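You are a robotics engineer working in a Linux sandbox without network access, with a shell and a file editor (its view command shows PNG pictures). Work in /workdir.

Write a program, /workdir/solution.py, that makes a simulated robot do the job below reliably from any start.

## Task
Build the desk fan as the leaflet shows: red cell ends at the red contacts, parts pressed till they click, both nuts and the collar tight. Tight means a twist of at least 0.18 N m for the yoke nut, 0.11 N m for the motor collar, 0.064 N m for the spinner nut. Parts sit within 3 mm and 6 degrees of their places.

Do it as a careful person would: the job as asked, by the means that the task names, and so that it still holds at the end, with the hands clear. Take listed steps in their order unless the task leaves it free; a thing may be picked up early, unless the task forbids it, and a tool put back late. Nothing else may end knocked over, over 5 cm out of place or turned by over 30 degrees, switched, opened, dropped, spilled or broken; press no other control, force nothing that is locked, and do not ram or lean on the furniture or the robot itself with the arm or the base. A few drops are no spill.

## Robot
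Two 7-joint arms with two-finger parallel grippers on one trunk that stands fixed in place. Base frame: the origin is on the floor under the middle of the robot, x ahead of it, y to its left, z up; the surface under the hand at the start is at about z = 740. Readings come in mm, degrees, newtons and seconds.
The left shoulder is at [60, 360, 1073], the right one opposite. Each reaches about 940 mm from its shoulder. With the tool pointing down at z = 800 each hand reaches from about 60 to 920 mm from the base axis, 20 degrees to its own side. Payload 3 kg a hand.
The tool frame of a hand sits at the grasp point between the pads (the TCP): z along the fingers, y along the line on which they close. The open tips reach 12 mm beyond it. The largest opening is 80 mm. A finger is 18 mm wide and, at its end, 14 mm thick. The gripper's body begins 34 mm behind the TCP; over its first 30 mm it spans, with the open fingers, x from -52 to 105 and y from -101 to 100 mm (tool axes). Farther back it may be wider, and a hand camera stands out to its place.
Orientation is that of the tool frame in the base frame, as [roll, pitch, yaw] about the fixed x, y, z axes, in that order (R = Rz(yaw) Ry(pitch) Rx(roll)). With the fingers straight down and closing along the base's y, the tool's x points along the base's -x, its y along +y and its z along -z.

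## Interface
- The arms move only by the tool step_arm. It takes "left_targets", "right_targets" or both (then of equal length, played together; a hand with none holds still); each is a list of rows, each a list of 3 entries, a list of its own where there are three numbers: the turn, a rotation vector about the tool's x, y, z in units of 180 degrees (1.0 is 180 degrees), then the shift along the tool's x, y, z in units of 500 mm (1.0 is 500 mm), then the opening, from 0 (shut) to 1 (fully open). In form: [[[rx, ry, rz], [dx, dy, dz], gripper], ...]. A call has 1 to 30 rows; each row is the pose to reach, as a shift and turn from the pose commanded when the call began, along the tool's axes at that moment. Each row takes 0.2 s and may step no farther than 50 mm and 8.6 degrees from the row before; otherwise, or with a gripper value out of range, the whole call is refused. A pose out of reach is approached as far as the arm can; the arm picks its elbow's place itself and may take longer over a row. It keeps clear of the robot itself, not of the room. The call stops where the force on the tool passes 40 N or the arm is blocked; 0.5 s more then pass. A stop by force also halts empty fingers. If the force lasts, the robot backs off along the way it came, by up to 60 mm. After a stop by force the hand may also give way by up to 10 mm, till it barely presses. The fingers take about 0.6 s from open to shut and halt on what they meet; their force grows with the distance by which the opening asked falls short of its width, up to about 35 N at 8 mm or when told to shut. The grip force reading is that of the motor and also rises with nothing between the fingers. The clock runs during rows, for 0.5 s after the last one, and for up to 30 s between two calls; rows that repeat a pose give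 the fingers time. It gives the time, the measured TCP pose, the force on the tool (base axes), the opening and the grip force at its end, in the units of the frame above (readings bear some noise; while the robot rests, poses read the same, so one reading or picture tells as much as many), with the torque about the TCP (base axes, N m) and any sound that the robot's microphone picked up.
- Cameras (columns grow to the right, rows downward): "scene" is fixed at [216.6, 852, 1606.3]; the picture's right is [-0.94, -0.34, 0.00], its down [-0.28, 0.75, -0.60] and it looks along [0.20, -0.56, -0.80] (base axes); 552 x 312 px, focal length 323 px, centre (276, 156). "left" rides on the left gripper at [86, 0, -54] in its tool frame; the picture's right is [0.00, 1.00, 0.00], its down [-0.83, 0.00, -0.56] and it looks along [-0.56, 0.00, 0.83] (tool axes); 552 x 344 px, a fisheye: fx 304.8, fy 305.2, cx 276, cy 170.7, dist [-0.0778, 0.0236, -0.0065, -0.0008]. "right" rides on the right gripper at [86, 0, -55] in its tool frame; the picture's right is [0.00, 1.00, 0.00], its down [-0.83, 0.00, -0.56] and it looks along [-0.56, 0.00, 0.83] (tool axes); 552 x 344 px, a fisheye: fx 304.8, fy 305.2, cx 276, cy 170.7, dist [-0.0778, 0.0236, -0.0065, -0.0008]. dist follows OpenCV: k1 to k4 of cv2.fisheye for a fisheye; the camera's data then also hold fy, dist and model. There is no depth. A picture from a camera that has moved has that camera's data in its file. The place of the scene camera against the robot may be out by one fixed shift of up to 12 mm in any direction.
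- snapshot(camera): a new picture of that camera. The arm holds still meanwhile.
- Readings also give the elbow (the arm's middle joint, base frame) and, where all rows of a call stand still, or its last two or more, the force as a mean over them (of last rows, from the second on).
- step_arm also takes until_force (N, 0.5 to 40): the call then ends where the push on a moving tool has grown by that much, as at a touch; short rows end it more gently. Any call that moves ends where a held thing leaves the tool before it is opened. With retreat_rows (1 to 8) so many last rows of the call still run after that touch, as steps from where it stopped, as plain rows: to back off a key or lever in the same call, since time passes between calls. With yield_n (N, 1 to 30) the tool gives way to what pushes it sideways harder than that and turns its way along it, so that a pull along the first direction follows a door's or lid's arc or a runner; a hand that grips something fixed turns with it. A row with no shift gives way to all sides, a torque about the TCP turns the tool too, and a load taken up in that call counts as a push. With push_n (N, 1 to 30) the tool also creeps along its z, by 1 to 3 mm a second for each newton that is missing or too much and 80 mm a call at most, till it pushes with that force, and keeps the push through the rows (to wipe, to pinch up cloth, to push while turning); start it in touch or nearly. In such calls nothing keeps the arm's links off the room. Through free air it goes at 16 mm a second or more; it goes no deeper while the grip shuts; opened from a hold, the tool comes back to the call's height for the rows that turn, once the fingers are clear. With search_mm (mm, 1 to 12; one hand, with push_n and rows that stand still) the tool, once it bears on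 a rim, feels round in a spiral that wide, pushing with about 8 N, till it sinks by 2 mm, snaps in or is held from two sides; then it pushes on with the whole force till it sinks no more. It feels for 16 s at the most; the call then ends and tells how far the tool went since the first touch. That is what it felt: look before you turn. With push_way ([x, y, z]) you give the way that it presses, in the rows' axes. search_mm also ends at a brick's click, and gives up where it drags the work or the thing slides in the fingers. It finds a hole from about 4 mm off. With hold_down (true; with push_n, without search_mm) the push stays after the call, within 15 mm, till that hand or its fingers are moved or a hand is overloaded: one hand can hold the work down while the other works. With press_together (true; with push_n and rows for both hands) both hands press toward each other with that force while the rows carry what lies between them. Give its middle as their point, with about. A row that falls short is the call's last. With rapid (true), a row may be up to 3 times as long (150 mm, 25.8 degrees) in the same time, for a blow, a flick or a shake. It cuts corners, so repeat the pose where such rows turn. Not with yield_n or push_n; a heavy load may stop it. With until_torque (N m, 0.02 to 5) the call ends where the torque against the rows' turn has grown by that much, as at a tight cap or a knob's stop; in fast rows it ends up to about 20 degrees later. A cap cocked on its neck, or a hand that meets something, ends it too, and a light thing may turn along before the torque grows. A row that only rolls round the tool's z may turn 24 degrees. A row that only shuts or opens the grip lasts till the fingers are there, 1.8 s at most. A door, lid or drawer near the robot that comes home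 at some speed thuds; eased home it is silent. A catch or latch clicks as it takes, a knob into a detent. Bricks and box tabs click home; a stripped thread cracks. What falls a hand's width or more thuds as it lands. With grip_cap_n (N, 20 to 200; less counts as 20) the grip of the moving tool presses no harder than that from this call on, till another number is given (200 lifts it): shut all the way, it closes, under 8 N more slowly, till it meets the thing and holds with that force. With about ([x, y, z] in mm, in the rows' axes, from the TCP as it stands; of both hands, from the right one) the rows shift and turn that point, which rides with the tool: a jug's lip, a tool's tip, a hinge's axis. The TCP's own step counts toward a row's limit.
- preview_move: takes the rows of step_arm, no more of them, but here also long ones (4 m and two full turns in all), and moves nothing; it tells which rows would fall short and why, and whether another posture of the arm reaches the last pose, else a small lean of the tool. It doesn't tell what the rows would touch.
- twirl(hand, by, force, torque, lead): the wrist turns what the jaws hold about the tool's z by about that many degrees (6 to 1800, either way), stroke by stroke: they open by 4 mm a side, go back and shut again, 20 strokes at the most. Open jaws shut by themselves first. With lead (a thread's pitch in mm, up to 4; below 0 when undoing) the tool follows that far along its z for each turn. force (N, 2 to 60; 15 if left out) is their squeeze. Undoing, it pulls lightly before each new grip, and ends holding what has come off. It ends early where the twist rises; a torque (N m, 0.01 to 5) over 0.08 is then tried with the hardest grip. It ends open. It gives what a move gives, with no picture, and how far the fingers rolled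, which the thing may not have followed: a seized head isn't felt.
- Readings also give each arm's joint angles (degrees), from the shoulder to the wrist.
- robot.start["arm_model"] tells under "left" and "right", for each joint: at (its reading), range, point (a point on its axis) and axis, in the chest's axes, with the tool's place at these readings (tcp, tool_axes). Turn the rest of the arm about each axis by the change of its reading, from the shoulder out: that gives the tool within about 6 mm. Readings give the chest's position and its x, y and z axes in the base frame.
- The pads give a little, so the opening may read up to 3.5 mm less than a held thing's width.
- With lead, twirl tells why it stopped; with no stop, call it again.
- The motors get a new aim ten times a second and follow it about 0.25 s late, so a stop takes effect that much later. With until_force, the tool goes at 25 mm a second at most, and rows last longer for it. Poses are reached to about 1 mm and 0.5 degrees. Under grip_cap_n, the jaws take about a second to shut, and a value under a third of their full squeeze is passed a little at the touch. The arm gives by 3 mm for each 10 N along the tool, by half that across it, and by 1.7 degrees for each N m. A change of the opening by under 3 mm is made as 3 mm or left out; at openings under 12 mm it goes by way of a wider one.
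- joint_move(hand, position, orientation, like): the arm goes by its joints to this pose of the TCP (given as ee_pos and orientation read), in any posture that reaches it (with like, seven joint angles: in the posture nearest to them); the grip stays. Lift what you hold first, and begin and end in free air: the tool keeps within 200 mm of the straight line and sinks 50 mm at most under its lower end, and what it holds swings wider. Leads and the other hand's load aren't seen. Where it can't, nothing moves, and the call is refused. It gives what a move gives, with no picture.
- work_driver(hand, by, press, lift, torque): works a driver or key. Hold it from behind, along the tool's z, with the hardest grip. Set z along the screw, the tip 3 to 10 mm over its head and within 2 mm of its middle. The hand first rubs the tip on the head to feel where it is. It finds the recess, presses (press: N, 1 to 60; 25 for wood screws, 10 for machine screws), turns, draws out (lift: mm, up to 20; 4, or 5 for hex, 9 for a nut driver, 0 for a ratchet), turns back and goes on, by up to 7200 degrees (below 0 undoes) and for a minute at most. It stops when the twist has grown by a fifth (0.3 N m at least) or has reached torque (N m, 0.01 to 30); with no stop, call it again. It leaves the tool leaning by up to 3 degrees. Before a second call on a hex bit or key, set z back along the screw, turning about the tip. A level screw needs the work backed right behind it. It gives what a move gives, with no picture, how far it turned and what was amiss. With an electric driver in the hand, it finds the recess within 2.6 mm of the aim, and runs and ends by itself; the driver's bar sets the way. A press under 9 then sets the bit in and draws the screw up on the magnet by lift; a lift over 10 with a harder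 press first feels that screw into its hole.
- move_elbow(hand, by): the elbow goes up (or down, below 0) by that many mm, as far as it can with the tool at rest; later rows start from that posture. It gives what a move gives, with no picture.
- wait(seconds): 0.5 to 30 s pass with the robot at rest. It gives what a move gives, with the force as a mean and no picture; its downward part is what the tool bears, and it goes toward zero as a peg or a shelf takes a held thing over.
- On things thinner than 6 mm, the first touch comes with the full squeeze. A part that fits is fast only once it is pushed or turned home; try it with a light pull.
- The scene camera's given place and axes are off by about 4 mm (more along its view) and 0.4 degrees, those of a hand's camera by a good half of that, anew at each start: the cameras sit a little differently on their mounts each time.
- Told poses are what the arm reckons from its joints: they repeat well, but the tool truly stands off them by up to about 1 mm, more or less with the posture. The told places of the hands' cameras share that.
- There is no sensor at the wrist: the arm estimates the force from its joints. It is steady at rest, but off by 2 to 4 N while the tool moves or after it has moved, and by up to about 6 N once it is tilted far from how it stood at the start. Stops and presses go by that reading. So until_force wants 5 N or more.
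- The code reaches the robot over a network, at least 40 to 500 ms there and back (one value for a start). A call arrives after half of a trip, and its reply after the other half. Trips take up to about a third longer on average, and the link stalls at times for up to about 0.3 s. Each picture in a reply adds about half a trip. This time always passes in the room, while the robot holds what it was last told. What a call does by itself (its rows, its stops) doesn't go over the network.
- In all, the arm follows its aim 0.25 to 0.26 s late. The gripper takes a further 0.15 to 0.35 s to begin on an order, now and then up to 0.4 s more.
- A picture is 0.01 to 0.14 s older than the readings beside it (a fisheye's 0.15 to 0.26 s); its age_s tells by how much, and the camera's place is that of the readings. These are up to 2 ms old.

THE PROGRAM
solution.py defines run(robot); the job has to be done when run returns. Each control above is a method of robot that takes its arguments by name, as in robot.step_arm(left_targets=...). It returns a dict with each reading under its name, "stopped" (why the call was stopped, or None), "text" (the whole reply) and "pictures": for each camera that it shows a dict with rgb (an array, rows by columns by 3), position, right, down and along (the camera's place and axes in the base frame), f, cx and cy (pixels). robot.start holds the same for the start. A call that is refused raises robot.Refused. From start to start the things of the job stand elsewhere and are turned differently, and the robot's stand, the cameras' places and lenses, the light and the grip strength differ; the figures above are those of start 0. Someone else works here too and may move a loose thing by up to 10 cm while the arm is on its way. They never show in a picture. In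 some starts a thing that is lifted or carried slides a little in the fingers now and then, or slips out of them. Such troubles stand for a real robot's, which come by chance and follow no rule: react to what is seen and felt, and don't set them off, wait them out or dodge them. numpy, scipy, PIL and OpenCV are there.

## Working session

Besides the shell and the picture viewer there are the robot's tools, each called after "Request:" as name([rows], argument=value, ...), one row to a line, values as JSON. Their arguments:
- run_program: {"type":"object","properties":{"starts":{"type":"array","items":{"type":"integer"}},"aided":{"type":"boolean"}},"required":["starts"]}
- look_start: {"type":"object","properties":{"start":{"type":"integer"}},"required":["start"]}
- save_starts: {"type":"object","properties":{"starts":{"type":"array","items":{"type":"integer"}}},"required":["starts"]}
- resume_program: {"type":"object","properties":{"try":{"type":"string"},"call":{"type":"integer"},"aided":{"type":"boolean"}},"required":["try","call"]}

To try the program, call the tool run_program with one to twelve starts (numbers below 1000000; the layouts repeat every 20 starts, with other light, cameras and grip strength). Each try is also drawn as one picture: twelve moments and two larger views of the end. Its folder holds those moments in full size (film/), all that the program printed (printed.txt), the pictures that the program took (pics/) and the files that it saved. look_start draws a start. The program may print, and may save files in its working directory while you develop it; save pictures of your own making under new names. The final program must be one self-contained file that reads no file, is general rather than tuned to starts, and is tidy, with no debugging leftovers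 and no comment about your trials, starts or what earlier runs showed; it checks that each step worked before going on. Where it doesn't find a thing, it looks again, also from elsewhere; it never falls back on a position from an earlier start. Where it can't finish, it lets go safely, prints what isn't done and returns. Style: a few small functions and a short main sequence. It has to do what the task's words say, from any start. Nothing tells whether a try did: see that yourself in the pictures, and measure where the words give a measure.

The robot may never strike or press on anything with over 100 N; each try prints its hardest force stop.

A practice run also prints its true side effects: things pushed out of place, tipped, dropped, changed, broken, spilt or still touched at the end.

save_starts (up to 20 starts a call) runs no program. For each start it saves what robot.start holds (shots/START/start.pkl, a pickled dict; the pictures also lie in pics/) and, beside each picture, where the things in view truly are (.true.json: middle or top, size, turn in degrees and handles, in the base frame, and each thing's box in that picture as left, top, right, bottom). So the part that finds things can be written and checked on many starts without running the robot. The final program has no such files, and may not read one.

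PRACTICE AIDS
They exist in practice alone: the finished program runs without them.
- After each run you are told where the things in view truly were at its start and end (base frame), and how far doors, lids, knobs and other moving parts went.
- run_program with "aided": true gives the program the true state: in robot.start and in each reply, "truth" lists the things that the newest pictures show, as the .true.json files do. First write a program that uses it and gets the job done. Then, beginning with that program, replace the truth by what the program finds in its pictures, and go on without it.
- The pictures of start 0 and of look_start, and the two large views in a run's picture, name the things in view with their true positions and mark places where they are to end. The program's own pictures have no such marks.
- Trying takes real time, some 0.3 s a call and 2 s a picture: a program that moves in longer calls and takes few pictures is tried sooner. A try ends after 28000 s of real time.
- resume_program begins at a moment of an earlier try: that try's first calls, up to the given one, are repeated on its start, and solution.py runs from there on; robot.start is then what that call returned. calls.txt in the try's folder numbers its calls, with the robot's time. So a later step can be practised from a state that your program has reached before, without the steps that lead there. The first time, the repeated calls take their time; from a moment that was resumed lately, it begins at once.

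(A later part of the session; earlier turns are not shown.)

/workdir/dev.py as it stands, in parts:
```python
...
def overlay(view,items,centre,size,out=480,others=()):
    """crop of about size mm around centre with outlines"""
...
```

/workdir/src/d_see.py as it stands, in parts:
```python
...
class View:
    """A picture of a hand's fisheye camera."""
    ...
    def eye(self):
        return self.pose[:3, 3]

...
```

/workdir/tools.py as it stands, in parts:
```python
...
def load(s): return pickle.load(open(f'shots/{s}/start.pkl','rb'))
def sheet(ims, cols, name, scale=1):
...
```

```bash
cd /workdir && cat src/a_geom.py src/b_kin.py src/c_hand.py
```

```text
import numpy as np
import cv2
from scipy import ndimage
from scipy.spatial.transform import Rotation

TABLE = 740.0
UP = np.array([0.0, 0.0, 1.0])


class Trouble(Exception):
    """A step did not work as it should."""


# ---------------------------------------------------------------- poses (4 x 4, mm and degrees)

def shift(x=0.0, y=0.0, z=0.0):
    pose = np.eye(4)
    pose[:3, 3] = x, y, z
    return pose


def turn(x=0.0, y=0.0, z=0.0):
    """The turn about the given rotation vector."""
    pose = np.eye(4)
    pose[:3, :3] = cv2.Rodrigues(np.radians([float(x), float(y), float(z)]))[0]
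    return pose


def inv(pose):
    back = np.eye(4)
    back[:3, :3] = pose[:3, :3].T
    back[:3, 3] = -pose[:3, :3].T @ pose[:3, 3]
    return back


def apply(pose, points):
    return np.asarray(points, float) @ pose[:3, :3].T + pose[:3, 3]


def rotvec(pose):
    return Rotation.from_matrix(pose[:3, :3]).as_rotvec(degrees=True)


def heading(pose):
    return np.degrees(np.arctan2(pose[1, 0], pose[0, 0]))


def lean(pose):
    """How far the z axis of a pose is from upright."""
    return np.degrees(np.arccos(np.clip(pose[2, 2], -1, 1)))


def wrap(angle, period=360.0):
    return (angle + period / 2) % period - period / 2


def raised(pose, by):
    return shift(z=by) @ pose


def apart(a, b):
    return float(np.linalg.norm(a[:3, 3] - b[:3, 3]))


DOWN = np.diag([-1.0, 1.0, -1.0, 1.0])


def swing_and_twist(tool):
    """Splits a tool pose into its tilt from straight down and its yaw."""
    axis = np.cross(-UP, tool[:3, 2])
    size = np.linalg.norm(axis)
    swing = axis / max(size, 1e-9) * np.degrees(np.arctan2(size, -tool[2, 2]))
    return swing, heading(turn(*-swing) @ tool @ DOWN)


def between(start, goal, long_way=False, step=45.0, angle=8.0):
    """Tool poses on the straight way to the goal, the yaw going round the short or the long way."""
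    (swing0, yaw0), (swing1, yaw1) = swing_and_twist(start), swing_and_twist(goal)
    twist = wrap(yaw1 - yaw0)
    if long_way:
        twist -= np.copysign(360.0, twist)
    tilt = np.linalg.norm(swing1 - swing0)
    total = np.hypot(twist, tilt) + 0.4 * min(abs(twist), tilt)
    count = int(np.ceil(max(apart(start, goal) / step, total / angle, 1)))
    return [shift(*(start[:3, 3] * (1 - s) + goal[:3, 3] * s)) @ turn(*(swing0 * (1 - s) + swing1 * s))
            @ turn(z=yaw0 + twist * s) @ DOWN for s in np.arange(1, count + 1) / count]


# ---------------------------------------------------------------- the arms

class Chain:
    """The joints of one arm, to know beforehand what it can reach."""

    def __init__(self, model, chest):
        self.at, self.range = np.array(model["at"]), np.array(model["range"])
        self.points = np.array(model["point"]) + chest
        self.axes = np.array(model["axis"]) / np.linalg.norm(model["axis"], axis=1, keepdims=True)
        self.cross = np.array([np.cross(np.eye(3), axis) for axis in self.axes])
        self.tool = shift(*(np.array(model["tcp"]) + chest))
        self.tool[:3, :3] = Rotation.from_matrix(np.array(model["tool_axes"]).T).as_matrix()
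        self.shoulder = self.points[0]
        self.sense = np.sign(self.axes[0, 2])

    def forward(self, joints):
        """The tool's pose, and a point on each joint's axis with that axis."""
        angles = np.radians(joints - self.at)[:, None, None]
        turns = np.eye(3) + np.sin(angles) * self.cross + (1 - np.cos(angles)) * self.cross @ self.cross
        pose, points, axes = np.eye(4), np.empty((7, 3)), np.empty((7, 3))
        for k, (rotation, point) in enumerate(zip(turns, self.points)):
            points[k], axes[k] = pose[:3, :3] @ point + pose[:3, 3], pose[:3, :3] @ self.axes[k]
            pose[:3, :3] = pose[:3, :3] @ rotation
            pose[:3, 3] = points[k] - pose[:3, :3] @ point
        return pose @ self.tool, points, axes

    def solve(self, goal, joints, rounds=25):
        """The posture near the given one that reaches the goal well inside the joints' limits, or None."""
        for _ in range(rounds):
            pose, points, axes = self.forward(joints)
            miss = np.r_[(goal[:3, 3] - pose[:3, 3]) / 300, cv2.Rodrigues(goal[:3, :3] @ pose[:3, :3].T)[0].ravel()]
            if np.abs(miss).max() < 3e-3:
                return joints
            jacobian = np.vstack([np.cross(axes, pose[:3, 3] - points).T / 300, axes.T])
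            change = jacobian.T @ np.linalg.solve(jacobian @ jacobian.T + 1e-3 * np.eye(6), miss)
            joints = joints + np.degrees(change) * min(1, 0.5 / np.abs(change).max())
            joints = np.clip(joints, self.range[:, 0] + 2, self.range[:, 1] - 2)
        return None

    def track(self, poses, joints):
        for pose in poses:
            joints = None if joints is None else self.solve(pose, joints, 8)
        return joints

    def bearing(self, pose):
        offset = pose[:2, 3] - self.shoulder[:2]
        return np.degrees(np.arctan2(offset[1], offset[0]))

    def posture(self, goal):
        """The elbow-up posture for a tool pose, or None."""
        bearing = self.bearing(goal)
        roll = wrap(self.sense * (bearing - swing_and_twist(goal)[1]) - self.range[6].mean()) + self.range[6].mean()
        far = np.clip((np.linalg.norm(goal[:2, 3] - self.shoulder[:2]) - 400) / 400, -0.5, 1)
        return self.solve(goal, np.array([self.sense * bearing, 10 + 45 * far, 0, 145 - 85 * far, 0, 30 + 40 * far, roll]))

    def slack(self, joints):
        """How many degrees a posture keeps from the nearest limit, a stretched elbow being one."""
        if joints is None:
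            return -1.0
        return min((joints - self.range[:, 0]).min(), (self.range[:, 1] - joints).min(), (joints[3] - 40) / 2)


class Hand:
    """One arm with its gripper and camera. All goals are tool poses in the base frame."""

    def __init__(self, robot, side):
        self.robot, self.side = robot, side
        self.chain = Chain(robot.start["arm_model"][side], np.array(robot.start["chest position"]))
        self.mount_error = np.eye(4)
        self.read(robot.start)
        self.aim = self.pose
        self.opening = 80.0 if self.width > 78 else 0.0

    def read(self, reply):
        self.reply = reply
        value = lambda name: np.array(reply[f"{self.side}_{name}"], float)
        self.pose = shift(*value("ee_pos"))
        self.pose[:3, :3] = Rotation.from_euler("xyz", value("orientation"), degrees=True).as_matrix()
        self.joints, self.width = value("joint angles"), float(value("gripper_width"))
        self.force, self.torque = value("ft_force"), value("torque")
        return reply

    def play(self, poses, opening=None, **options):
        """Runs through the poses, one a row, and tells whether it came to their end."""
        self.opening = self.opening if opening is None else float(np.clip(opening, 0, 80))
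        for first in range(0, len(poses), 30):
            steps = [inv(self.aim) @ pose for pose in poses[first:first + 30]]
            rows = [[(rotvec(s) / 180).tolist(), (s[:3, 3] / 500).tolist(), self.opening / 80] for s in steps]
            if self.read(self.robot.step_arm(**{f"{self.side}_targets": rows}, **options))["stopped"]:
                self.aim = self.pose
                return False
            self.aim = self.aim @ steps[-1]
        return True

    def route(self, goals):
        """Poses along straight legs through the goals, with the yaw going the way the wrist can."""
        poses, joints = [self.aim], self.joints
        for goal in goals:
            for long_way in (False, True):
                leg = between(poses[-1], goal, long_way)
                reached = self.chain.track(leg[1::2] + [goal], joints)
                if reached is not None:
                    break
            else:
                return None
            poses, joints = poses + leg, reached
        return poses[1:]

    def travel(self, goal, height=900.0, opening=None):
        """Goes up to a free height, across, and down to the goal."""
        height = max(height, goal[2, 3])
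        start = raised(self.aim, max(0, height - self.aim[2, 3]))
        over = raised(goal, height - goal[2, 3])
        poses = self.route([start, over, goal])
        if poses is None or self.twisted():
            self.swing(raised(goal, max(height, 980) - goal[2, 3]))
            poses = between(self.aim, goal)
        if not self.play(poses + [goal] * 2, opening):
            raise Trouble(self.reply["stopped"])

    def twisted(self):
        return abs(self.joints[2]) > 55

    def swing(self, goal):
        """Goes by the joints, high over the table, into the elbow-up posture at the goal."""
        joints = self.chain.posture(goal)
        if joints is None:
            raise Trouble("a pose is out of reach")
        self.play(between(self.aim, raised(self.aim, max(0, 980 - self.aim[2, 3]))))
        angles = Rotation.from_matrix(goal[:3, :3]).as_euler("xyz", degrees=True)
        self.read(self.robot.joint_move(hand=self.side, position=goal[:3, 3].tolist(), orientation=angles.tolist(), like=joints.tolist()))
        self.aim = goal

    def park(self):
        self.travel(shift(400, -self.chain.sense * 540, 1100) @ DOWN)

    def snap(self):
        picture = self.robot.snapshot(camera=self.side)["pictures"][self.side]
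        picture.update(side=self.side, tool=self.pose, width=self.width, joints=self.joints)
        return picture
```

```bash
cd /workdir && cat src/d_see.py; cat dev.py; cat tools.py; cat t1.py
```

```text
# ---------------------------------------------------------------- pictures and shapes

class View:
    """A picture of a hand's fisheye camera."""

    def __init__(self, picture, mount_error):
        self.rgb = picture["rgb"].astype(np.float32)
        self.smooth = cv2.GaussianBlur(self.rgb, (0, 0), 0.7)
        self.told = shift(*picture["position"])
        self.told[:3, :3] = Rotation.from_matrix(np.array([picture[k] for k in ("right", "down", "along")]).T).as_matrix()
        self.pose = self.told @ mount_error
        self.focal, self.centre = np.array([picture["f"], picture["fy"]]), np.array([picture["cx"], picture["cy"]]) - 0.5
        self.dist = picture["dist"]
        self.tool, self.width = picture["tool"], picture["width"]

    @property
    def eye(self):
        return self.pose[:3, 3]

    def project(self, points):
        local = (points - self.eye) @ self.pose[:3, :3]
        off_axis = np.hypot(local[..., 0], local[..., 1]) + 1e-9
        angle = np.minimum(np.arctan2(off_axis, local[..., 2]), 1.3)
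        bent = angle * np.polyval([*self.dist[::-1], 1], angle ** 2)
        return self.centre + self.focal * local[..., :2] * (bent / off_axis)[..., None]

    def sees(self, points, margin=4):
        """Which points lie in the picture and not behind the fingers."""
        u, v = np.moveaxis(self.project(points), -1, 0)
        inside = (np.abs(u - 275.5) < 276 - margin) & (np.abs(v - 171.5) < 172 - margin) & (np.hypot(u - 276, v - 171) < 305)
        local, eye = apply(inv(self.tool), points), apply(inv(self.tool), self.eye)
        for solid in fingers(self.width):
            inside &= ~solid.hides(local, eye)
        return inside

    def colours(self, pixels):
        flat = pixels.reshape(-1, 2).astype(np.float32)
        grid = np.pad(flat, ((0, -len(flat) % 1000), (0, 0))).reshape(-1, 1000, 2)
        found = cv2.remap(self.smooth, grid, None, cv2.INTER_LINEAR, borderMode=cv2.BORDER_REPLICATE)
        return found.reshape(-1, 3)[:len(flat)].reshape(*pixels.shape[:-1], 3)


def slab(start, way, low, high):
    """Where along rays a coordinate enters and leaves an interval."""
    way = np.where(np.abs(way) < 1e-9, 1e-9, way)
    a, b = (low - start) / way, (high - start) / way
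    return np.minimum(a, b), np.maximum(a, b)


class Round:
    """A cylinder or tube along z. Its edges to look for: t(op), b(ottom), s(ides), i(nner top)."""

    def __init__(self, radius, bottom, top, edges="tbs", bore=0.0, at=(0.0, 0.0)):
        self.radius, self.bottom, self.top, self.edges, self.bore = radius, bottom, top, edges, bore
        self.at = np.array([*at, 0.0])

    def outline(self, eye):
        lines = []
        for mark, radius, z in (("t", self.radius, self.top), ("b", self.radius, self.bottom), ("i", self.bore, self.top)):
            if mark in self.edges:
                a = np.linspace(0, 2 * np.pi, int(np.clip(radius * 4, 12, 140)), endpoint=False)
                ring = np.c_[np.cos(a), np.sin(a), 0 * a]
                lines.append((self.at + radius * ring + z * UP, np.cross(UP, ring)))
        if "s" in self.edges:
            x, y, _ = eye - self.at
            z = np.linspace(self.bottom, self.top, int((self.top - self.bottom) / 1.5) + 3)[1:-1, None]
            for side in (-1, 1) if np.hypot(x, y) > self.radius else ():
                a = np.arctan2(y, x) + side * np.arccos(self.radius / np.hypot(x, y))
                lines.append((self.at + self.radius * np.array([np.cos(a), np.sin(a), 0]) + z * UP, UP + 0 * z))
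        return lines

    def hides(self, points, eye):
        start, way = points - self.at, eye - points

        def within(radius):
            a, b = (way[..., :2] ** 2).sum(-1) + 1e-9, (start[..., :2] * way[..., :2]).sum(-1)
            half = np.sqrt(np.maximum(b * b - a * ((start[..., :2] ** 2).sum(-1) - radius ** 2), 0))
            return (-b - half) / a, (-b + half) / a

        (enter, leave), (near, far) = slab(start[..., 2], way[..., 2], self.bottom + 0.1, self.top - 0.1), within(self.radius - 0.1)
        enter, leave = np.maximum(np.maximum(enter, near), 0), np.minimum(np.minimum(leave, far), 1)
        near, far = within(self.bore + 0.1 if self.bore else 0)
        return (enter < leave) & ~((near <= enter) & (leave <= far))

    def bounds(self):
        return self.at + [-self.radius, -self.radius, self.bottom], self.at + [self.radius, self.radius, self.top]


class Block:
    """A box. Its edges to look for: those along x, y and z; with t, those of the top alone."""

    def __init__(self, x, y, z, edges="xyz"):
        self.low, self.high = np.sort([x, y, z]).T.astype(float)
        self.edges = edges

    def outline(self, eye):
        lines = []
        for axis in (k for k in range(3) if "xyz"[k] in self.edges):
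            count = int(np.clip((self.high - self.low)[axis] / 1.5, 1, 30)) + 2
            for corner in range(4):
                points = np.tile(np.where(np.roll([0, corner & 1, corner >> 1], axis), self.high, self.low), (count - 2, 1))
                points[:, axis] = np.linspace(self.low[axis], self.high[axis], count)[1:-1]
                if "t" not in self.edges or axis == 2 or points[0, 2] == self.high[2]:
                    lines.append((points, np.eye(3)[axis] + 0 * points))
        return lines

    def hides(self, points, eye):
        enter, leave = slab(points, eye - points, self.low + 0.1, self.high - 0.1)
        return np.maximum(enter.max(-1), 0) < np.minimum(leave.min(-1), 1)

    def bounds(self):
        return self.low, self.high


def fingers(width):
    """What the fingers hide from the camera, in the tool frame."""
    inner = width / 2
    return [Block(x, side * np.array(y), z) for side in (-1, 1) for x, y, z in (
        ((-10, 10), (inner - 0.5, inner + 16), (-12, 13)), ((-12, 12), (inner + 3, inner + 30), (-40, -9)))]


def finger_edges(width):
    """The clear edges on the camera's side of the fingers, in the tool frame."""
    lines = ((8.1, -3.5), (8.1, 7.0)), ((12.95, -3.5), (12.95, 7.0)), ((9.3, 8.65), (11.8, 8.65))
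    points, tangents = [], []
    for side in (-1, 1):
        for line in lines:
            a, b = (np.array([10.85, side * (width / 2 + y), z]) for y, z in line)
            points.append(np.linspace(a, b, 16))
            tangents.append(np.tile((b - a) / np.linalg.norm(b - a), (16, 1)))
    return np.vstack(points), np.vstack(tangents)


def visible_edges(shape, pose, view, others=()):
    """Points on a shape's edges that the view shows, and their directions, in the shape's frame."""
    eye = apply(inv(pose), view.eye)
    points, tangents = (np.vstack(column) for column in zip(*[line for solid in shape for line in solid.outline(eye)]))
    seen = view.sees(apply(pose, points))
    for solids, place in ((shape, pose), *others):
        local, eye = apply(inv(place) @ pose, points), apply(inv(place), view.eye)
        for solid in solids:
            seen &= ~solid.hides(local, eye)
    return points[seen], tangents[seen]


def across(view, points, tangents):
    """The pixels of edge points, and the unit steps along and across their edges."""
    pixels = view.project(points)
    along = view.project(points + 0.1 * tangents) - pixels
    along /= np.linalg.norm(along, axis=-1, keepdims=True) + 1e-9
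    return pixels, along, along[..., ::-1] * [1, -1]


def find_edges(view, points, tangents, reach):
    """For each edge point, how many pixels aside the picture has an edge, and how clear that one is."""
    pixels, along, normal = across(view, points, tangents)
    steps = np.arange(-reach - 1.5, reach + 1.6, 0.5)
    profile = sum(view.colours((pixels + k * along)[:, None] + steps[:, None] * normal[:, None]) for k in (-1, 0, 1)) / 3
    slope = np.linalg.norm(profile[:, 4:] - profile[:, :-4], axis=2) / 2
    peaks = np.where((slope[:, 1:-1] >= slope[:, :-2]) & (slope[:, 1:-1] > slope[:, 2:]), slope[:, 1:-1], 0)
    best = np.argmax(np.sqrt(peaks) * np.exp(-0.5 * (steps[3:-3] / reach) ** 2), axis=1)
    left, top, right = (slope[np.arange(len(best)), best + k] for k in range(3))
    offset = steps[best + 3] + 0.25 * (left - right) / np.minimum(left - 2 * top + right, -1e-6)
    clear = np.clip((peaks.max(1) > 0) * (top - 1.5) / 8, 0, 1)
    return np.clip(offset, -reach - 1, reach + 1), clear, normal


def edge_equations(view, pose, points, tangents, reach):
    """A row for each edge point: its pixels' change with the shape's six motions and the camera's six,
    then the change that the picture asks for, then its weight."""
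    points = apply(pose, points)
    offset, clear, normal = find_edges(view, points, tangents @ pose[:3, :3].T, reach)
    pull = np.stack([((view.project(points + e) - view.project(points - e)) * normal).sum(1) for e in np.eye(3) / 2], 1)
    axes = view.pose[:3, :3]
    return np.c_[pull, np.radians(np.cross(points - pose[:3, 3], pull)),
                 -pull @ axes, -np.radians(np.cross(points - view.eye, pull)) @ axes, offset, clear]


def fit(shape, pose, views, freedom, others=(), reaches=(6, 4, 3, 2, 2), mount_freedom=0.0):
    """Moves a shape onto the edges in the views. freedom: how far it may be off along and about x, y, z.

    With mount_freedom, the camera's place on the hand is found as well. Returns the pose and the share of
    its edges that are there."""
    spread = np.maximum(np.r_[freedom, np.broadcast_to(mount_freedom, 6)], 1e-3)
    total, share = np.zeros(12), 0.0
    for reach in reaches:
        table = []
        for view in views:
            points, tangents = visible_edges(shape, pose, view, others)
            if len(points):
                table.append(edge_equations(view, pose, points, tangents, reach))
            if np.any(mount_freedom):
                table.append(edge_equations(view, view.tool, *finger_edges(view.width), reach) * (np.arange(14) >= 6))
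        if not table:
            return pose, 0.0
        table = np.vstack(table)
        rows, offsets, weights, step = table[:, :12], table[:, 12], table[:, 13], np.zeros(12)
        for scale in (reach, reach / 2, reach / 4, reach / 4):
            trust = weights / (1 + ((offsets - rows @ step) / scale) ** 2) ** 2
            step = np.linalg.solve(rows.T @ (rows * trust[:, None]) + np.diag(spread ** -2.0),
                                   rows.T @ (trust * offsets) - total / spread ** 2)
        total += step
        share = np.mean((np.abs(offsets - rows @ step) < 1.0) * np.minimum(1, 3 * weights))
        pose = shift(*(pose[:3, 3] + step[:3])) @ turn(*step[3:6]) @ shift(*-pose[:3, 3]) @ pose
        for view in views if np.any(mount_freedom) else ():
            view.pose = view.pose @ shift(*step[6:9]) @ turn(*step[9:])
    return pose, share

import pickle,glob,sys
src=''.join(open(f).read() for f in sorted(glob.glob('/workdir/src/[a-y]_*.py')))
exec(src)
from tools import sheet,load
np.set_printoptions(precision=2,suppress=True,linewidth=200)
def overlay(view,items,centre,size,out=480,others=()):
    """crop of about size mm around centre with outlines"""
    c=view.project(np.array(centre,float));h=size/2*305/np.linalg.norm(view.eye-centre);s=out/(2*h)
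    M=np.array([[s,0,out/2-s*c[0]],[0,s,out/2-s*c[1]]])
    im=cv2.warpAffine(view.rgb,M,(out,out),flags=cv2.INTER_CUBIC).clip(0,255).astype(np.uint8)
    for k,(shape,pose) in enumerate(items):
        P,_=visible_edges(shape,pose,view,[it for j,it in enumerate(items) if j!=k]+list(others))
        for u in (view.project(apply(pose,P))*s+M[:,2]):
            cv2.circle(im,(int(round(u[0])),int(round(u[1]))),1,[(255,0,255),(255,255,0),(0,255,255)][k%3],-1)
    return im
def ortho(view,pose,z,half,px=4,grid=10):
    g=np.arange(-half,half,1/px);X,Y=np.meshgrid(g,-g)
    m=view.project(apply(pose,np.dstack([X,Y,z+0*X]))).astype(np.float32)
    im=cv2.remap(view.rgb,m,None,cv2.INTER_CUBIC).clip(0,255).astype(np.uint8)
    if grid:
      for a in np.arange(-(half//grid)*grid,half,grid):
        for b in np.arange(-(half//grid)*grid,half,grid):
            cv2.circle(im,(int((a+half)*px),int((b+half)*px)),2 if a==0 or b==0 else 1,(255,0,255),-1)
    return im
def fitdims(make,d0,pose,views,free=(5,5,2,0,0,5),mount=0,reaches=(5,4,3,2,2,2,2),sig=3,others=()):
    """fits the numbers of a shape, with its pose and the mount"""
    d=np.array(d0,float);n=len(d);spread=np.maximum(np.r_[free,np.broadcast_to(mount,6),np.broadcast_to(sig,n)],1e-3);tot=np.zeros(12+n)
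    def allpts(d,eye):
        L=[l for s in make(*d) for l in s.outline(eye)];return L
    for reach in reaches:
        R,O,W=[],[],[]
        for v in views:
            eye=apply(inv(pose),v.eye);L=allpts(d,eye);P=np.vstack([l[0] for l in L]);T=np.vstack([l[1] for l in L])
            seen=v.sees(apply(pose,P))
            for s in make(*d): seen&=~s.hides(P,eye)
            for sh,pl in others:
                for s in sh: seen&=~s.hides(apply(inv(pl)@pose,P),apply(inv(pl),v.eye))
            D=[]
            for k in range(n):
                for e in (1e-4,-1e-4):
                    Q=np.vstack([l[0] for l in allpts(d+e*np.eye(n)[k],eye)])
                    if Q.shape==P.shape: break
                D.append((((Q-P)/e)@pose[:3,:3].T)[seen] if Q.shape==P.shape else 0*P[seen])
            P=apply(pose,P[seen]);o,c,nm=find_edges(v,P,T[seen]@pose[:3,:3].T,reach)
            pull=np.stack([((v.project(P+e)-v.project(P-e))*nm).sum(1) for e in np.eye(3)/2],1);ax=v.pose[:3,:3]
            R.append(np.c_[pull,np.radians(np.cross(P-pose[:3,3],pull)),-pull@ax,-np.radians(np.cross(P-v.eye,pull))@ax,np.array([(pull*a).sum(1) for a in D]).T.reshape(len(P),n)]);O.append(o);W.append(c)
        per=[len(o) for o in O];R,O,W=np.vstack(R),np.concatenate(O),np.concatenate(W);st=np.zeros(12+n)
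        for sc in (reach,reach/2,reach/4,reach/4):
            t=W/(1+((O-R@st)/sc)**2)**2;st=np.linalg.solve(R.T@(R*t[:,None])+np.diag(spread**-2.),R.T@(t*O)-tot/spread**2)
        tot+=st;d+=st[12:];pose=shift(*(pose[:3,3]+st[:3]))@turn(*st[3:6])@shift(*-pose[:3,3])@pose
        if np.any(mount):
            for v in views: v.pose=v.pose@shift(*st[6:9])@turn(*st[9:12])
    e=abs(O-R@st)
    print('dims',d,'pose',pose[:3,3],round(heading(pose),2),'med',round(np.median(e[W>.5]),3),'share',round(np.mean((e<1)*np.minimum(1,3*W)),2),'mount',tot[6:12] if np.any(mount) else '')
    return d,pose
import cv2, numpy as np, json, pickle, sys
def load(s): return pickle.load(open(f'shots/{s}/start.pkl','rb'))
def sheet(ims, cols, name, scale=1):
    ims=[cv2.resize(i,None,fx=scale,fy=scale,interpolation=cv2.INTER_CUBIC) if scale!=1 else i for i in ims]
    h=max(i.shape[0] for i in ims); w=max(i.shape[1] for i in ims)
    rows=(len(ims)+cols-1)//cols
    o=np.zeros((rows*h,cols*w,3),np.uint8)
    for k,i in enumerate(ims):
        r,c=divmod(k,cols); o[r*h:r*h+i.shape[0],c*w:c*w+i.shape[1]]=i
    cv2.imwrite(name,o[:,:,::-1])
import pickle
CAM=np.array([86,0,-54.5]);ALONG=np.array([-.5626,0,.8267])
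def run(robot):
    L,R=Hand(robot,'left'),Hand(robot,'right')
    np.set_printoptions(precision=2,suppress=True,linewidth=200)
    pics={};TR={}
    def note(rep):
        for t in rep.get('truth',[]): TR[t['name'],tuple(t['centre'])]=t
    note(robot.start)
    def snap(A,k):
        rep=robot.snapshot(camera=A.side);note(rep);p=rep['pictures'][A.side];p.update(side=A.side,tool=A.pose,width=A.width,joints=A.joints,aim=A.aim);pics.setdefault(k,[]).append(p)
    def view(A,k,Tg,yaw,t,d):
        G=turn(z=yaw+A.chain.bearing(shift(*Tg)))@turn(y=t)@DOWN
        G=shift(*(Tg-G[:3,:3]@(ALONG*d+CAM)))@G
        q=A.chain.posture(G)
        if q is None or A.chain.slack(q)<1: return
        try: A.travel(G,900)
        except Trouble as e: print(k,yaw,t,e);return
        snap(A,k)
    L.park()
    for A,ys in ((R,(-50,-330)),(L,(200,560))):
        for y in ys:
            for x in (400,650):
                try: A.travel(shift(x,y,1020)@turn(y=20)@DOWN);snap(A,'survey')
                except Trouble as e: print('survey',A.side,x,y,e)
        if A is R: R.park()
    at=lambda n:np.array([t['centre'] for t in TR.values() if t['name']==n][-1])
    F=at('desk fan foot')-[0,0,10]
    for yaw,t,dd in [(80,10,200),(80,-10,200),(0,0,170),(0,30,170),(0,15,270),(-90,10,170),(-90,-10,200),(-170,10,190)]: view(L,'foot',F,yaw,t,dd)
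    if robot.start['left_ee_pos'][1]>380:
        view(L,'noise',F,0,0,170);g=L.aim
        for k in range(10):
            L.play([g@shift(k*.7,0,0)]*3);snap(L,'noise')
    for n,d in (('foot cover',190),('green cell',160),('steel weight',170)):
        for yaw,t in [(70,0),(0,15),(0,32),(-90,15),(-170,0)]: view(L,n,at(n),yaw,t,d)
    L.park()
    for n,d in (('fan guard',180),('fan motor',150),('control board',140)):
        for yaw,t in [(-80,0),(0,20),(80,0),(170,0)]:
            try: view(R,n,at(n),yaw,t,d)
            except IndexError: pass
    if robot.start['left_ee_pos'][1]>380:
        R.travel(shift(480,-130,900)@turn(z=90)@turn(y=-45)@DOWN)
        for yaw in (0,-90,-180):
            L.travel(shift(480,120,880 if yaw==-90 else 870)@turn(z=yaw)@DOWN,870);snap(R,'hand');pics['hand'][-1]['L']=L.pose
    pickle.dump((pics,list(TR.values())),open('data.pkl','wb'))
```

```bash
cd /workdir && cat m2.py; ls v | head -80; ls runs; python3 -c "
import pickle
P=pickle.load(open('parts3.pkl','rb'))
print(type(P))
for k,v in (P.items() if isinstance(P,dict) else P[0].items()): print(k,len(v),v[0].get('side'),list(v[0].keys())[:20] if k=='foot' else '')
"; cat shots/3/*/*.true.json 2>/dev/null | head -50; ls shots/3 shots/3/*
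```

```text
from dev import *
p3=pickle.load(open('parts3.pkl','rb'));p6=pickle.load(open('data/d6.pkl','rb'))[0];p10=pickle.load(open('data/d10.pkl','rb'))[0]
M3,M6,M10=[pickle.load(open(f'data/me_left{s}.pkl','rb')) for s in(3,6,10)]
print({k:len(v) for k,v in p6.items()},{k:len(v) for k,v in p10.items()})
ims=[]
def do(mk,d,P,pics,M,size,show,zc=10,free=(5,5,0.5,0,0,3),**k):
    V=[View(p,M) for p in pics]
    d,P=fitdims(mk,d,P,V,free=free,sig=0,reaches=(8,5,3));d,P=fitdims(mk,d,P,V,free=free,**k)
    ims.extend(overlay(V[i],[(mk(*d),P)],P[:3,3]+[0,0,zc],size,450) for i in show);return d,P
cov=lambda r,h,hr,hx,hy,b,bh,br:[Round(r,0,h,'tb'),Round(hr,h-1,h+.01,'t',at=(hx,hy)),Round(hr,h-1,h+.01,'t',at=(-hx,hy)),Block((-b,b),(-b,b),(h,bh)),Round(br,h,bh+.01,'t')]
do(cov,[68,21,4,18,-44,14,29,10],shift(293,345,740.5)@turn(z=-86),p6['foot cover'],M6,150,[0,-1])
do(lambda r,b,h:[Round(r,0,h,'tbsi',bore=b)],[18.5,10,20],shift(534,633,740.5),p6['steel weight'],M6,60,[0])
cell=lambda r,l,b:[Round(r,-l,b),Round(r,b,l)]
do(cell,[9,32.5,22],shift(367,178,754.5)@turn(z=-51)@turn(x=-90),p6['green cell'],M6,90,[0],0,free=(5,5,1,0,0,3))
def yoke(L,l,w,h,f,hole,top,slot,sz,uw):
    S=[Block((-f,f),(hole,f),(0,h)),Block((-f,f),(-f,-hole),(0,h))]
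    for s in(-1,1): S+=[Block((s*hole,s*f),(-hole,hole),(0,h),'y'),Block((s*f,s*l),(-w,w),(0,h),'x'),Block((s*l,s*L),(-uw,uw),(0,sz)),Block((s*l,s*L),(slot,uw),(sz,top)),Block((s*l,s*L),(-uw,-slot),(sz,top))]
    return S
do(yoke,[86,79,11,8,21,14.5,98,5,80,12],shift(458,582,740.5)@turn(z=153.5),p3['yoke'],M3,190,[0,1,3,4],40)
def drum(r,b,z0,h,pl,pw,pz,ph,sr,sb,sh):
    return [Round(r,z0,h,'tbi',bore=b),Round(sr,0,sh,'ti',bore=sb)]+[Block((s*r,s*pl),(-pw,pw),(pz-ph,pz+ph),'xyz') for s in(-1,1)]
do(drum,[70,67.5,20,69,86,5,45,5,19,16.5,20],shift(499,368,740.5)@turn(z=-71),p3['drum'],M3,180,[0,1,2,3],40)
sheet(ims,4,'v/a.png')
a.png
b.png
leaf0.png
leaf1.png
leaf2.png
002_start3
003_start3
004_start3
005_start3
006_start3
007_start3
008_start3
009_start3
010_start10
010_start11
010_start17
010_start6
011_start10
011_start17
011_start6
<class 'dict'>
foot 11 left ['position', 'right', 'down', 'along', 'f', 'cx', 'cy', 'fy', 'dist', 'model', 'age_s', 'rgb', 'side', 'tool', 'width', 'joints']
weight 2 left 
yoke 5 left 
cells 1 left 
cover 1 left 
drum 5 left 
rotor 5 right 
board 3 right 
nut 4 right 
cap 5 right 
motor 1 right 
collar 4 right 
guard 4 right 
badge 4 right 
hand 3 right 
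{"time_s": 0.0, "things": [{"name": "desk fan foot", "centre": [504.0, 164.0, 769.0], "size": [136.0, 136.0, 58.0], "yaw": 8.0, "tilt": 0, "foot_top_z": [740.0, 798.0], "box": [53, 46, 151, 158]}, {"name": "steel weight", "centre": [302.0, 548.0, 750.0], "size": [37.0, 37.0, 20.0], "yaw": -128.0, "tilt": 0, "foot_top_z": [740.0, 760.0], "box": [398, -86, 454, -37]}, {"name": "teal yoke", "centre": [458.0, 582.0, 789.0], "size": [172.0, 42.0, 98.0], "yaw": 154.0, "tilt": 0, "foot_top_z": [740.0, 838.0], "box": [379, -18, 544, 171]}, {"name": "teal rotor", "centre": [347.0, -25.0, 752.0], "size": [119.0, 118.0, 24.0], "yaw": -89.0, "tilt": 0, "foot_top_z": [740.0, 764.0], "box": [-35, -38, 47, 84]}, {"name": "green cell", "centre": [316.0, 241.0, 754.0], "size": [18.0, 65.0, 18.0], "yaw": -69.0, "tilt": 8, "foot_top_z": [744.0, 765.0], "box": [93, -89, 169, -14]}, {"name": "green cell", "centre": [331.0, 200.0, 754.0], "size": [18.0, 65.0, 18.0], "yaw": -69.0, "tilt": 8, "foot_top_z": [744.0, 765.0], "box": [64, -68, 137, 9]}, {"name": "control board", "centre": [266.0, -133.0, 746.0], "size": [54.0, 16.0, 27.0], "yaw": -60.0, "tilt": 101, "foot_top_z": [735.0, 756.0]}, {"name": "foot cover", "centre": [301.0, 405.0, 755.0], "size": [136.0, 136.0, 29.0], "yaw": 1.0, "tilt": 0, "foot_top_z": [740.0, 769.0], "box": [209, -133, 379, -18]}, {"name": "teal button", "centre": [330.0, 134.0, 745.0], "size": [13.0, 13.0, 10.0], "yaw": 76.0, "tilt": 0, "foot_top_z": [740.0, 750.0], "box": [55, -25, 72, -6]}, {"name": "speed knob", "centre": [290.0, -224.0, 746.0], "size": [21.0, 21.0, 13.0], "yaw": -161.0, "tilt": 0, "foot_top_z": [740.0, 753.0]}, {"name": "yoke nut", "centre": [376.0, -171.0, 749.0], "size": [41.0, 41.0, 18.0], "yaw": -21.0, "tilt": 0, "foot_top_z": [740.0, 758.0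], "box": [-34, 62, -27, 79]}, {"name": "fan drum", "centre": [499.0, 368.0, 774.0], "size": [173.0, 140.0, 69.0], "yaw": -71.0, "tilt": 0, "foot_top_z": [740.0, 809.0], "box": [175, 31, 345, 179]}, {"name": "pivot cap", "centre": [441.0, -301.0, 747.0], "size": [14.0, 31.0, 22.0], "yaw": 33.0, "tilt": 90, "foot_top_z": [740.0, 754.0]}, {"name": "pivot cap", "centre": [505.0, -119.0, 747.0], "size": [14.0, 31.0, 22.0], "yaw": -121.0, "tilt": 90, "foot_top_z": [740.0, 754.0], "box": [-17, 115, -3, 141]}, {"name": "fan motor", "centre": [655.0, -118.0, 756.0], "size": [32.0, 32.0, 65.0], "yaw": -43.0, "tilt": 90, "foot_top_z": [740.0, 772.0], "box": [8, 182, 24, 209]}, {"name": "motor collar", "centre": [450.0, -135.0, 750.0], "size": [52.0, 52.0, 21.0], "yaw": -90.0, "tilt": 0, "foot_top_z": [740.0, 761.0], "box": [-35, 81, -8, 122]}]}{"time_s": 0.0, "things": [{"name": "desk fan foot", "centre": [504.0, 164.0, 769.0], "size": [136.0, 136.0, 58.0], "yaw": 8.0, "tilt": 0, "foot_top_z": [740.0, 798.0], "box": [444, -30, 549, 103]}, {"name": "steel weight", "centre": [302.0, 548.0, 750.0], "size": [37.0, 37.0, 20.0], "yaw": -128.0, "tilt": 0, "foot_top_z": [740.0, 760.0]}, {"name": "teal yoke", "centre": [458.0, 582.0, 789.0], "size": [172.0, 42.0, 98.0], "yaw": 154.0, "tilt": 0, "foot_top_z": [740.0, 838.0]}, {"name": "teal rotor", "centre": [347.0, -25.0, 752.0], "size": [119.0, 118.0, 24.0], "yaw": -89.0, "tilt": 0, "foot_top_z": [740.0, 764.0], "box": [313, -147, 457, -46]}, {"name": "green cell", "centre": [316.0, 241.0, 754.0], "size": [18.0, 65.0, 18.0], "yaw": -69.0, "tilt": 8, "foot_top_z": [744.0, 765.0], "box": [535, -48, 545, -34]}, {"name": "green cell", "centre": [331.0, 200.0, 754.0], "size": [18.0, 65.0, 18.0], "yaw": -69.0, "tilt": 8, "foot_top_z": [744.0, 765.0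], "box": [493, -92, 551, -21]}, {"name": "control board", "centre": [266.0, -133.0, 746.0], "size": [54.0, 16.0, 27.0], "yaw": -60.0, "tilt": 101, "foot_top_z": [735.0, 756.0]}, {"name": "foot cover", "centre": [301.0, 405.0, 755.0], "size": [136.0, 136.0, 29.0], "yaw": 1.0, "tilt": 0, "foot_top_z": [740.0, 769.0]}, {"name": "teal button", "centre": [330.0, 134.0, 745.0], "size": [13.0, 13.0, 10.0], "yaw": 76.0, "tilt": 0, "foot_top_z": [740.0, 750.0], "box": [476, -90, 500, -68]}, {"name": "speed knob", "centre": [290.0, -224.0, 746.0], "size": [21.0, 21.0, 13.0], "yaw": -161.0, "tilt": 0, "foot_top_z": [740.0, 753.0], "box": [185, -142, 200, -138]}, {"name": "yoke nut", "centre": [376.0, -171.0, 749.0], "size": [41.0, 41.0, 18.0], "yaw": -21.0, "tilt": 0, "foot_top_z": [740.0, 758.0], "box": [212, -117, 260, -81]}, {"name": "fan drum", "centre": [499.0, 368.0, 774.0], "size": [173.0, 140.0, 69.0], "yaw": -71.0, "tilt": 0, "foot_top_z": [740.0, 809.0], "box": [531, 4, 593, 124]}, {"name": "pivot cap", "centre": [441.0, -301.0, 747.0], "size": [14.0, 31.0, 22.0], "yaw": 33.0, "tilt": 90, "foot_top_z": [740.0, 754.0], "box": [102, -51, 146, -10]}, {"name": "pivot cap", "centre": [505.0, -119.0, 747.0], "size": [14.0, 31.0, 22.0], "yaw": -121.0, "tilt": 90, "foot_top_z": [740.0, 754.0], "box": [274, -11, 309, 24]}, {"name": "fan motor", "centre": [655.0, -118.0, 756.0], "size": [32.0, 32.0, 65.0], "yaw": -43.0, "tilt": 90, "foot_top_z": [740.0, 772.0], "box": [269, 109, 318, 156]}, {"name": "motor collar", "centre": [450.0, -135.0, 750.0], "size": [52.0, 52.0, 21.0], "yaw": -90.0, "tilt": 0, "foot_top_z": [740.0, 761.0], "box": [245, -66, 302, -20]}]}{"time_s": 0.0, "things": [{"name": "desk fan foot", "centre": [504.0, 164.0, 769.0], "size": [136.0, 136.0, 58.0], "yaw":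 8.0, "tilt": 0, "foot_top_z": [740.0, 798.0], "box": [258, 120, 307, 165]}, {"name": "steel weight", "centre": [302.0, 548.0, 750.0], "size": [37.0, 37.0, 20.0], "yaw": -128.0, "tilt": 0, "foot_top_z": [740.0, 760.0], "box": [121, 134, 136, 149]}, {"name": "teal yoke", "centre": [458.0, 582.0, 789.0], "size": [172.0, 42.0, 98.0], "yaw": 154.0, "tilt": 0, "foot_top_z": [740.0, 838.0], "box": [111, 78, 178, 114]}, {"name": "teal rotor", "centre": [347.0, -25.0, 752.0], "size": [119.0, 118.0, 24.0], "yaw": -89.0, "tilt": 0, "foot_top_z": [740.0, 764.0], "box": [295, 201, 343, 248]}, {"name": "green cell", "centre": [316.0, 241.0, 754.0], "size": [18.0, 65.0, 18.0], "yaw": -69.0, "tilt": 8, "foot_top_z": [744.0, 765.0], "box": [219, 173, 230, 198]}, {"name": "green cell", "centre": [331.0, 200.0, 754.0], "size": [18.0, 65.0, 18.0], "yaw": -69.0, "tilt": 8, "foot_top_z": [744.0, 765.0], "box": [235, 175, 246, 200]}, {"name": "control board", "centre": [266.0, -133.0, 746.0], "size": [54.0, 16.0, 27.0], "yaw": -60.0, "tilt": 101, "foot_top_z": [735.0, 756.0], "box": [333, 265, 355, 277]}, {"name": "foot cover", "centre": [301.0, 405.0, 755.0], "size": [136.0, 136.0, 29.0], "yaw": 1.0, "tilt": 0, "foot_top_z": [740.0, 769.0], "box": [145, 141, 196, 189]}, {"name": "teal button", "centre": [330.0, 134.0, 745.0], "size": [13.0, 13.0, 10.0], "yaw": 76.0, "tilt": 0, "foot_top_z": [740.0, 750.0]}, {"name": "speed knob", "centre": [290.0, -224.0, 746.0], "size": [21.0, 21.0, 13.0], "yaw": -161.0, "tilt": 0, "foot_top_z": [740.0, 753.0], "box": [377, 275, 387, 285]}, {"name": "yoke nut", "centre": [376.0, -171.0, 749.0], "size": [41.0, 41.0, 18.0], "yaw": -21.0, "tilt": 0, "foot_top_z": [740.0, 758.0], "box": [367, 230, 384, 247]}, {"name": "fan drum", "centre": [499.0, 368.0, 774.0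], "size": [173.0, 140.0, 69.0], "yaw": -71.0, "tilt": 0, "foot_top_z": [740.0, 809.0], "box": [187, 82, 248, 135]}, {"name": "pivot cap", "centre": [441.0, -301.0, 747.0], "size": [14.0, 31.0, 22.0], "yaw": 33.0, "tilt": 90, "foot_top_z": [740.0, 754.0], "box": [425, 235, 441, 246]}, {"name": "pivot cap", "centre": [505.0, -119.0, 747.0], "size": [14.0, 31.0, 22.0], "yaw": -121.0, "tilt": 90, "foot_top_z": [740.0, 754.0], "box": [369, 181, 383, 194]}, {"name": "fan motor", "centre": [655.0, -118.0, 756.0], "size": [32.0, 32.0, 65.0], "yaw": -43.0, "tilt": 90, "foot_top_z": [740.0, 772.0], "box": [384, 136, 403, 150]}, {"name": "motor collar", "centre": [450.0, -135.0, 750.0], "size": [52.0, 52.0, 21.0], "yaw": -90.0, "tilt": 0, "foot_top_z": [740.0, 761.0], "box": [363, 197, 385, 218]}]}shots/3/start.pkl

shots/3:
pics
start.pkl

shots/3/pics:
000_left.json
000_left.png
000_left.true.json
000_right.json
000_right.png
000_right.true.json
000_scene.json
000_scene.png
000_scene.true.json
```

View /workdir/start0/pics/000_left.png

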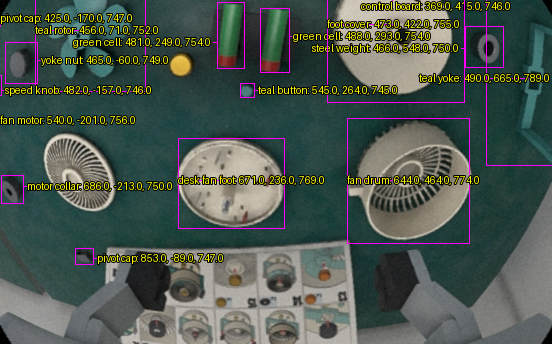

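View /workdir/v/leaf0.png

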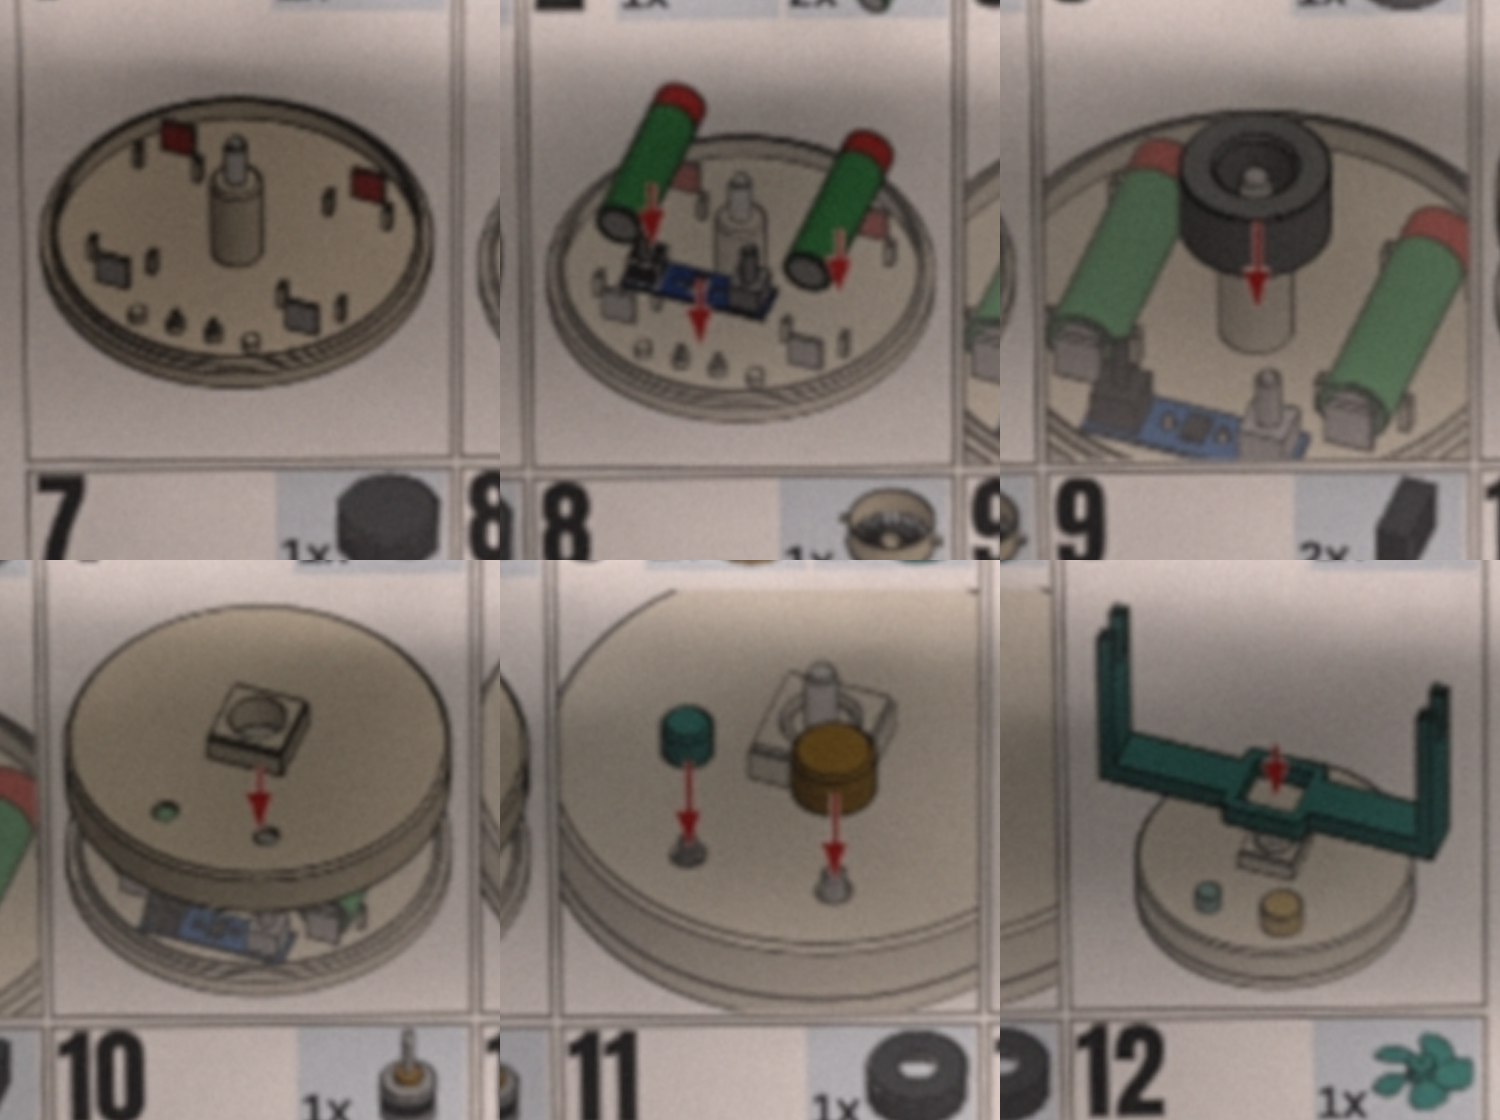

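```bash
cd /workdir && cat > m3.py <<'EOF'
from dev import *
p3=pickle.load(open('parts3.pkl','rb'))
def crop(p,c,size,out=330,M=np.eye(4)):
    v=View(p,M);return overlay(v,[],np.array(c,float),size,out)
ims=[]
for k,c,s in (('board',(266,-133,746),80),('cap',(505,-119,747),55),('nut',(376,-171,749),60),('collar',(450,-135,750),70),('motor',(655,-118,756),90)):
    for p in p3[k]: ims.append(crop(p,c,s))
sheet(ims,5,'v/a.png')
EOF
python3 m3.py
```

```text
(no output)
```

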